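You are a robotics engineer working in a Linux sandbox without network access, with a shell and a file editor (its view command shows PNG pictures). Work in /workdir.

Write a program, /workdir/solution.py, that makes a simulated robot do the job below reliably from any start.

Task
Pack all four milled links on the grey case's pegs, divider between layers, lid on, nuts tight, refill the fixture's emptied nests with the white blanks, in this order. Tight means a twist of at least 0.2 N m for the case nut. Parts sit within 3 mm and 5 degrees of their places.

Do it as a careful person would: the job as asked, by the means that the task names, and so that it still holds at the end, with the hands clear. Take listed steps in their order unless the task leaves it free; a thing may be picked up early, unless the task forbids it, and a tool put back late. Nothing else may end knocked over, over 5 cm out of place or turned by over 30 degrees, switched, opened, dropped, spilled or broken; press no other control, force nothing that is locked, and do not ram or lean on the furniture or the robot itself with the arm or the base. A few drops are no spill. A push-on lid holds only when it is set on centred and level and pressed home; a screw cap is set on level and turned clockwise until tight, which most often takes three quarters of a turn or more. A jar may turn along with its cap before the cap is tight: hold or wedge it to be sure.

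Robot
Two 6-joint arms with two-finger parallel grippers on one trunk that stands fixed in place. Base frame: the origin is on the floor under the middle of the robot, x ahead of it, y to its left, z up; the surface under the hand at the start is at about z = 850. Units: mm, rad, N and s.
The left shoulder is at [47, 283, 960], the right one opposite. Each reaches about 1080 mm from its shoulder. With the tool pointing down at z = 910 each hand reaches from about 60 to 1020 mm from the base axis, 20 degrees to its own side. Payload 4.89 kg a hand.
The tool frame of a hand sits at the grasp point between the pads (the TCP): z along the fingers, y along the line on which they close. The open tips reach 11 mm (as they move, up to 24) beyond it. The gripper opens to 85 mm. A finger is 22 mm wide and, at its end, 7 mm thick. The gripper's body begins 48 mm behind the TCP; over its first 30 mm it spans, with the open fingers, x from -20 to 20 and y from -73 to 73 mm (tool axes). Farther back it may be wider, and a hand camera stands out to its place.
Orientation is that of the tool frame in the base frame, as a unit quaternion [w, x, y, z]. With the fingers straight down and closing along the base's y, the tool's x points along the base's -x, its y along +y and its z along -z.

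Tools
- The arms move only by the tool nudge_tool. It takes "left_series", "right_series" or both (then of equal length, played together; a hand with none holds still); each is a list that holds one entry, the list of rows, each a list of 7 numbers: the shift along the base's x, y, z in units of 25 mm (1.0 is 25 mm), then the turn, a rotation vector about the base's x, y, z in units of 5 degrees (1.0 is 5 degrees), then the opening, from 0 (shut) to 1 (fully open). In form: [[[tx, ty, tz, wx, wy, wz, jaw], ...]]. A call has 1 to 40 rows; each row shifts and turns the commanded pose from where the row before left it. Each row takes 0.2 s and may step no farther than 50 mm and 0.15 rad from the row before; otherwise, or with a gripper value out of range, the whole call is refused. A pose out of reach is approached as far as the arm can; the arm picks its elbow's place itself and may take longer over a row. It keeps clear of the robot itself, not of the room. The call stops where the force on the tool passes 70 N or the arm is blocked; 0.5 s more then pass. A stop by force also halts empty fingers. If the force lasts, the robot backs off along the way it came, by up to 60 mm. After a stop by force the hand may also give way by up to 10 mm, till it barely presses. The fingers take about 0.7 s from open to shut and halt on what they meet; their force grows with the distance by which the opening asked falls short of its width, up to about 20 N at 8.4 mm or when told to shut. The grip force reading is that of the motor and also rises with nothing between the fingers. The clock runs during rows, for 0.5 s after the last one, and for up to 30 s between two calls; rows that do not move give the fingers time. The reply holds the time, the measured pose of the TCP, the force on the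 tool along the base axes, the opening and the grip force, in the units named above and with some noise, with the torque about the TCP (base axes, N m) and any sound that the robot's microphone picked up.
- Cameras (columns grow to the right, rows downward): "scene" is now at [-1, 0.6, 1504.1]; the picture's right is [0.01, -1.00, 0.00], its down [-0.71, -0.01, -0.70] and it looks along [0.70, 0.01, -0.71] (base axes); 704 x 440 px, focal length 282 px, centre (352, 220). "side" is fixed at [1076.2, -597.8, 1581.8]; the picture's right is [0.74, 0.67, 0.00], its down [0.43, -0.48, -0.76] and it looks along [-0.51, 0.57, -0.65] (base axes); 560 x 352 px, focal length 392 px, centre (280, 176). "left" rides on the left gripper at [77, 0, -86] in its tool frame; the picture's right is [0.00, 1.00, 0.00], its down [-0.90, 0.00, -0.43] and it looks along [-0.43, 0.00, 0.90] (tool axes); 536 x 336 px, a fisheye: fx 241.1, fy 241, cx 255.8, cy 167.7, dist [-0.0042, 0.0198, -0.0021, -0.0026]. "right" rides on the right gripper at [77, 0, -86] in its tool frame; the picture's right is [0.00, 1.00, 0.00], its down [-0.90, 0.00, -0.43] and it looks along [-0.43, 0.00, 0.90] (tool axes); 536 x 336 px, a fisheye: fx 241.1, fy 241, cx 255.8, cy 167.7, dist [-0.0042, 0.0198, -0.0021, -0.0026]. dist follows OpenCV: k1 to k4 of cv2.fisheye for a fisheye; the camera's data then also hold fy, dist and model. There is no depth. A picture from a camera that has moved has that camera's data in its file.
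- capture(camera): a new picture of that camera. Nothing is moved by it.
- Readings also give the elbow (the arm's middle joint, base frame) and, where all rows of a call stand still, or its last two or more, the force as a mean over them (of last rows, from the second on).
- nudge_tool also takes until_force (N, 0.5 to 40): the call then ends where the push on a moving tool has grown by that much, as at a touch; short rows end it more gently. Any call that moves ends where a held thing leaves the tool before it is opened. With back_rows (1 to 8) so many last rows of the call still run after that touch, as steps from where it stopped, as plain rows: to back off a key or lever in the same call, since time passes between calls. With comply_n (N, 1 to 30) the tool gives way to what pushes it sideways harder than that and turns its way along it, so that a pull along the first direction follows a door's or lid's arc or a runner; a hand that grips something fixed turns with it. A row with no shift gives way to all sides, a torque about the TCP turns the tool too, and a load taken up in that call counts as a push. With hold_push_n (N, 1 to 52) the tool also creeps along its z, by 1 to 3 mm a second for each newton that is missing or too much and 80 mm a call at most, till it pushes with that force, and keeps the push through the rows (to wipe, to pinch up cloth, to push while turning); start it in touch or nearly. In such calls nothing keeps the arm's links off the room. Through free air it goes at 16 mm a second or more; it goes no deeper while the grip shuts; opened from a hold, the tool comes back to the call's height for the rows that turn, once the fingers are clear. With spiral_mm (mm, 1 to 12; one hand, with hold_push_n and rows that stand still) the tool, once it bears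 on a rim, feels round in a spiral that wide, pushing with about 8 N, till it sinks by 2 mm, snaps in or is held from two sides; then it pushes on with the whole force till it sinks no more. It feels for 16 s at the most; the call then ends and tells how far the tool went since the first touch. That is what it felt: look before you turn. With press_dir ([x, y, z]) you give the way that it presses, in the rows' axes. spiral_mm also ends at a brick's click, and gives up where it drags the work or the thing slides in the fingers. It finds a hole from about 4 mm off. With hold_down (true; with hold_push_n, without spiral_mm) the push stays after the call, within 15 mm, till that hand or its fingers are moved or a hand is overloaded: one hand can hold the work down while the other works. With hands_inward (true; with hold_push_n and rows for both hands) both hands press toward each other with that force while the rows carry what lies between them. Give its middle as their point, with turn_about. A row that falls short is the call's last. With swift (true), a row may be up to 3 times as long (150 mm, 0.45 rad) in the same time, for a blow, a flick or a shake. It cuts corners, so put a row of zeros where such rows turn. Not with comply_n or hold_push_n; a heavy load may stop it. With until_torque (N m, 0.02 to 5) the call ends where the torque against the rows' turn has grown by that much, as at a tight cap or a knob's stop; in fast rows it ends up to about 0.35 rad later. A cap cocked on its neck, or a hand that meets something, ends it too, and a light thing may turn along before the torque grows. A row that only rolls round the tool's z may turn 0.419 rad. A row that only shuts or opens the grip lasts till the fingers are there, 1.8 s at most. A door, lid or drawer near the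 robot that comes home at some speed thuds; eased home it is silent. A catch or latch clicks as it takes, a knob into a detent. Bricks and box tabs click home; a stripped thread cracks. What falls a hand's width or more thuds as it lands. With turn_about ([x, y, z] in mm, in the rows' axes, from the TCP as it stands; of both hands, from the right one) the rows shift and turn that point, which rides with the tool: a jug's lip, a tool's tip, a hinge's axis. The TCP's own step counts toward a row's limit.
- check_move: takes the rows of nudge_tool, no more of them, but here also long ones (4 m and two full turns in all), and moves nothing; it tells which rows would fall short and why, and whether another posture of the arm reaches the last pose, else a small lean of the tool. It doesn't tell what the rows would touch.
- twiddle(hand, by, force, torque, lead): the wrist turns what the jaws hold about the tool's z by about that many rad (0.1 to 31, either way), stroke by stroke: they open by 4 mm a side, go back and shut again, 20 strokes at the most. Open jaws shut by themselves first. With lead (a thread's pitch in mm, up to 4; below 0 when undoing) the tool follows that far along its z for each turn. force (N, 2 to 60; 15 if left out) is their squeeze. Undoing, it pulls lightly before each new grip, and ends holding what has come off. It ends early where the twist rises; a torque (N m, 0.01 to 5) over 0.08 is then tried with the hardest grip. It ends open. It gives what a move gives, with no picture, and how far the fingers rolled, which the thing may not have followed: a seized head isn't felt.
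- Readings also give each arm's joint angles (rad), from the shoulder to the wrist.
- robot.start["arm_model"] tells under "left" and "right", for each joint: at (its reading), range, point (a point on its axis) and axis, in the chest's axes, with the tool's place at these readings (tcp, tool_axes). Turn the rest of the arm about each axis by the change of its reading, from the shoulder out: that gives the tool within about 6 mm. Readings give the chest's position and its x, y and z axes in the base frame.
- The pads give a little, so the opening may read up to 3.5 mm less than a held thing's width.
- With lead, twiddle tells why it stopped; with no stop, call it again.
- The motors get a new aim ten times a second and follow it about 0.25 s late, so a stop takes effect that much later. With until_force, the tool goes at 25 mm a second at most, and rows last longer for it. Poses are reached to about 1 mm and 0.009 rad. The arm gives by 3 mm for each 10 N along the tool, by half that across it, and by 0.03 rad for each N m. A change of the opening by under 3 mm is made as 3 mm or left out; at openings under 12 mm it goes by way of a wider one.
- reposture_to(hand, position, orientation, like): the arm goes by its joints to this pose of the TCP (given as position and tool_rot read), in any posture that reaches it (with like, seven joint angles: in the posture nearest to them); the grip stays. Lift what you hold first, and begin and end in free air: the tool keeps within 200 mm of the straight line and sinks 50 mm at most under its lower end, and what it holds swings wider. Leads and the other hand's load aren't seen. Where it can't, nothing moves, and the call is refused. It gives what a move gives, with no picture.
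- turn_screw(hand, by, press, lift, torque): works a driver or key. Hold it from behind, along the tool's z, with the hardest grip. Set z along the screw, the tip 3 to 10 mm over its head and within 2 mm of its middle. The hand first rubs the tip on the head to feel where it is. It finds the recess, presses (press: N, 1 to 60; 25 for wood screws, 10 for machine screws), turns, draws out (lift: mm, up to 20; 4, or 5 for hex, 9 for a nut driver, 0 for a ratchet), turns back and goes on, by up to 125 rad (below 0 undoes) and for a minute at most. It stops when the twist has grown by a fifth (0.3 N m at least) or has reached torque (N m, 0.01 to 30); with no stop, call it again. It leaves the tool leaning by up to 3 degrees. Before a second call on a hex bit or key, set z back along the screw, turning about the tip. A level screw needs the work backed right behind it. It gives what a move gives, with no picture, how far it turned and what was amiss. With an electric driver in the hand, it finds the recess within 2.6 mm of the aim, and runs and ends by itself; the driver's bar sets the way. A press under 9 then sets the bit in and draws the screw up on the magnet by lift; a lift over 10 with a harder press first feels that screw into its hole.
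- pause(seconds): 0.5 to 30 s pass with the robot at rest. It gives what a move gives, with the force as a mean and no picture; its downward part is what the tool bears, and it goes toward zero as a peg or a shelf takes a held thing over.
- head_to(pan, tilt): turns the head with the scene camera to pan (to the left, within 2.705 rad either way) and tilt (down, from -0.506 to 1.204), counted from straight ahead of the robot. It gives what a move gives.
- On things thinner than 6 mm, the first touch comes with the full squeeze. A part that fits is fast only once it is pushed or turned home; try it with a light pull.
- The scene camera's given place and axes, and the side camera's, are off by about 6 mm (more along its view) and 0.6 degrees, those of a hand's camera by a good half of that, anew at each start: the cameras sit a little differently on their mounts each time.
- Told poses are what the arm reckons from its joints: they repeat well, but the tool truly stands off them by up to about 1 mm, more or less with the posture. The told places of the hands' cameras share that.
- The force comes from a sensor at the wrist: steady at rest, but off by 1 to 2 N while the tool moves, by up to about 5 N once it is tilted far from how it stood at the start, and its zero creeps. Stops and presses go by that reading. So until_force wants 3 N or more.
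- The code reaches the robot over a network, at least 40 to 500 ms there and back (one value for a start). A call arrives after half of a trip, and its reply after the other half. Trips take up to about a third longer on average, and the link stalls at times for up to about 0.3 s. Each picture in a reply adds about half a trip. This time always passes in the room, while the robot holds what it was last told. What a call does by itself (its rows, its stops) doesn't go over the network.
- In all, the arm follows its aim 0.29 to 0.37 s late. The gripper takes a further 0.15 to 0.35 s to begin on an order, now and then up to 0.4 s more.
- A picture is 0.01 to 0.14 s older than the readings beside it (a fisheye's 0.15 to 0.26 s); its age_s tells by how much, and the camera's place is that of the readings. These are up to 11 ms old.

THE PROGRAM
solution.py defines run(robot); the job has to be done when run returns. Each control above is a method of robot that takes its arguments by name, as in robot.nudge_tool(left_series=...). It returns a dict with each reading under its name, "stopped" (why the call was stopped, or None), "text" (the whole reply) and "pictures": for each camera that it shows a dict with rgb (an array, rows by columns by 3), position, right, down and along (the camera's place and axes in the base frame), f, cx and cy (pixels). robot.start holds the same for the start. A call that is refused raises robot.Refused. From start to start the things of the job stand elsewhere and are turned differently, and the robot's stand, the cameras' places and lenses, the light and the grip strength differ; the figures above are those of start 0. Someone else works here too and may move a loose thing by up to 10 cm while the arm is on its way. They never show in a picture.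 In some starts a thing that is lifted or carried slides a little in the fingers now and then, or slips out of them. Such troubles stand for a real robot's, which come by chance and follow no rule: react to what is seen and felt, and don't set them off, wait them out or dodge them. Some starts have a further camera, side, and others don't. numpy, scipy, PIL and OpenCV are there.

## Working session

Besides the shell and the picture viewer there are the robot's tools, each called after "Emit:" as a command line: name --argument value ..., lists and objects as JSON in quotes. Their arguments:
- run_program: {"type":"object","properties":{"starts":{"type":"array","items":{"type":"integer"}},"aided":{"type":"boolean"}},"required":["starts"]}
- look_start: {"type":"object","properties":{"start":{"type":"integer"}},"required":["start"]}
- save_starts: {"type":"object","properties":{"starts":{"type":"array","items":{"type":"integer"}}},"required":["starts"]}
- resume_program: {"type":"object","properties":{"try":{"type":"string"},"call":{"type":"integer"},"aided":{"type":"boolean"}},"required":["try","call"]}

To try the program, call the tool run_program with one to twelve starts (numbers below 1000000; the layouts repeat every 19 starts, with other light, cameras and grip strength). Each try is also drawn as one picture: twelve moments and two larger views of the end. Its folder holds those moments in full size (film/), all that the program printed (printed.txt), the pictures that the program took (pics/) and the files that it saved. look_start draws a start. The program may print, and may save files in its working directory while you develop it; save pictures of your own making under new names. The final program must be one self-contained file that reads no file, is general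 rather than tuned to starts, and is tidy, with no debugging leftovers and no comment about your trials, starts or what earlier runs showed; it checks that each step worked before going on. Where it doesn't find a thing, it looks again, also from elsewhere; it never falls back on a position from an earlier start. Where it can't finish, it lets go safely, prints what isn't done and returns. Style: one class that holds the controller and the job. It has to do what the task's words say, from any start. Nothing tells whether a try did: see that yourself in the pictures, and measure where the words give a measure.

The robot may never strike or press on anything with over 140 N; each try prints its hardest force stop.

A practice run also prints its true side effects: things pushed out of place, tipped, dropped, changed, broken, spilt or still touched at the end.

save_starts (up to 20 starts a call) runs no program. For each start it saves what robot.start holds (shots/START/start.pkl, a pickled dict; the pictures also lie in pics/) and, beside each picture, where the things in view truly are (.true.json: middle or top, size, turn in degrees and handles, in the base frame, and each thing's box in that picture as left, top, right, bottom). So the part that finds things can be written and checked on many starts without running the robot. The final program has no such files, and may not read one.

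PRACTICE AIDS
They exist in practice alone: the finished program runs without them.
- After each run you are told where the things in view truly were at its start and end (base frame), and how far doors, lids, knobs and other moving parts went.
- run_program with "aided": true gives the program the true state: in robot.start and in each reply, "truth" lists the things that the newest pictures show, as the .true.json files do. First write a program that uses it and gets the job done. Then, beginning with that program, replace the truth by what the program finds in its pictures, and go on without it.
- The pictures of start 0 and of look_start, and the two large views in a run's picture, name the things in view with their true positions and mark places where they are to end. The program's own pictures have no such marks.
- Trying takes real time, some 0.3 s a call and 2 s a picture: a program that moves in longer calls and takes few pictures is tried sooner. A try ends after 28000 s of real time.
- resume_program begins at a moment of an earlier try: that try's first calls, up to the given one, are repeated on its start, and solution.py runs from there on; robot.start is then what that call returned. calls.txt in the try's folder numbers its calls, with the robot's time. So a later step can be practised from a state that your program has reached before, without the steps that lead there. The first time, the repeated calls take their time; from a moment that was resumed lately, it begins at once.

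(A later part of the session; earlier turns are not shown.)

Emit:
resume_program --try "043_start163" --call 287 --aided true

```text
start 163: the program ran to its end; ended at 654 s after 18 calls; force stops 0; side effects: link lid is still touched; link nut is still touched; picture: runs/046_start163/film.png
truly, at the start (base frame, mm): milled link middle [806.0, 101.0, 935.0], turned 0.0 degrees; milled link middle [806.0, 457.0, 935.0], turned 0.0 degrees; milled link middle [638.0, -350.0, 862.0], turned -2.0 degrees; milled link middle [706.0, -350.0, 862.0], turned 3.0 degrees; case divider middle [521.0, 119.0, 860.0], turned 94.0 degrees; case lid middle [495.0, -225.0, 861.0], turned 91.0 degrees; case nut middle [478.0, -48.0, 858.0], turned -30.0 degrees; case nut middle [457.0, 20.0, 858.0], turned -3.0 degrees; white blank middle [487.0, 249.0, 858.0], turned 85.0 degrees; white blank middle [465.0, 360.0, 858.0], turned -55.0 degrees; four-nest fixture middle [816.0, 285.0, 922.0], turned 0.0 degrees; spindle guard middle [706.0, 648.0, 1343.0], turned to 0.0 degrees (shut 0.0, open 100.0); aluminium blank middle [865.0, 457.0, 935.0], turned 0.0 degrees; aluminium blank middle [638.0, -180.0, 862.0], turned 2.0 degrees; spindle middle [770.0, 670.0, 1385.0], turned to 0.0 degrees (shut 0.0, open 360.0); link case middle [655.0, -25.0, 879.0], turned 0.0 degrees
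truly, at the end (base frame, mm): case lid middle [659.0, -23.0, 904.0], turned -1.0 degrees; case nut middle [576.0, -23.0, 905.0], turned 45.0 degrees; case nut middle [740.0, -25.0, 905.0], turned -105.0 degrees; white blank middle [487.0, 249.0, 858.0], turned 85.0 degrees; white blank middle [465.0, 360.0, 858.0], turned -55.0 degrees; link case middle [658.0, -24.0, 879.0], turned -1.0 degrees; aluminium blank middle [706.0, -177.0, 862.0], turned -3.0 degrees; tray for blanks middle [745.0, -180.0, 861.0], turned 0.0 degrees; aluminium blank middle [774.0, -180.0, 862.0], turned 1.0 degrees; aluminium blank middle [638.0, -180.0, 862.0], turned 2.0 degrees; aluminium blank middle [865.0, 101.0, 935.0], turned 0.0 degrees; near left ball plunger middle [808.0, 155.0, 935.0], slid to -0.0 (shut 0.0, open 2.0); tray for milled parts middle [745.0, -350.0, 861.0], turned 0.0 degrees; four-nest fixture middle [816.0, 285.0, 922.0], turned 0.0 degrees; vise screw middle [899.0, 258.0, 883.0], turned to 0.0 degrees (shut 0.0, open 1080.0); chip brush middle [720.0, -465.0, 858.0], turned 0.0 degrees
truly, parts that move: spindle guard turns from 0 (shut) to 100 (open) degrees: 0 at the start, 0 to 0 on the way, 0 at the end; spindle turns from 0 (shut) to 360 (open) degrees: 0 at the start, 0 to 0 on the way, 0 at the end; near left ball plunger slides from 0 (shut) to 2 (open) mm: -0 at the start, -0 to -0 on the way, -0 at the end; vise screw turns from 0 (shut) to 1080 (open) degrees: 0 at the start, 0 to 0 on the way, 0 at the end
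1.5 deg: torque z 0.31 [([576.0, -23.0, 905.0], 48.0)]
3.0 deg: torque z 0.33 [([576.0, -23.0, 905.0], 47.0)]
4.5 deg: torque z 0.33 [([576.0, -23.0, 905.0], 46.0)]
6.0 deg: torque z 0.35 [([576.0, -23.0, 905.0], 46.0)]
7.5 deg: torque z 0.29 [([576.0, -23.0, 905.0], 45.0)]
9.0 deg: torque z 0.28 [([576.0, -23.0, 905.0], 45.0)]
10.5 deg: torque z 0.28 [([576.0, -23.0, 905.0], 45.0)]
12.0 deg: torque z 0.27 [([576.0, -23.0, 905.0], 45.0)]
13.5 deg: torque z 0.24 [([576.0, -23.0, 905.0], 45.0)]
```

```bash
cd /workdir; cp final_v42.txt solution.py; cmp solution.py runs/043_start166/solution.py && echo restored
```

```text
restored
```

```bash
cd /workdir; python3 -m py_compile solution.py && cmp solution.py runs/042_start143/solution.py && cmp solution.py runs/043_start166/solution.py && echo "identical to the file tried"; wc -l solution.py; grep -c '^class ' solution.py; grep -n -i -E "DBG|trace|pickle|truth|open\(|imread|imwrite" solution.py; cat runs/04[23]_*/printed.txt | sort | uniq -c
```

```text
identical to the file tried
1509 solution.py
1
      4 Setback: the blank slipped out of the fingers.
      1 Setback: the link slipped out of the fingers.
      1 Setback: the nut slipped out of the fingers.
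     24 The job is done.
```

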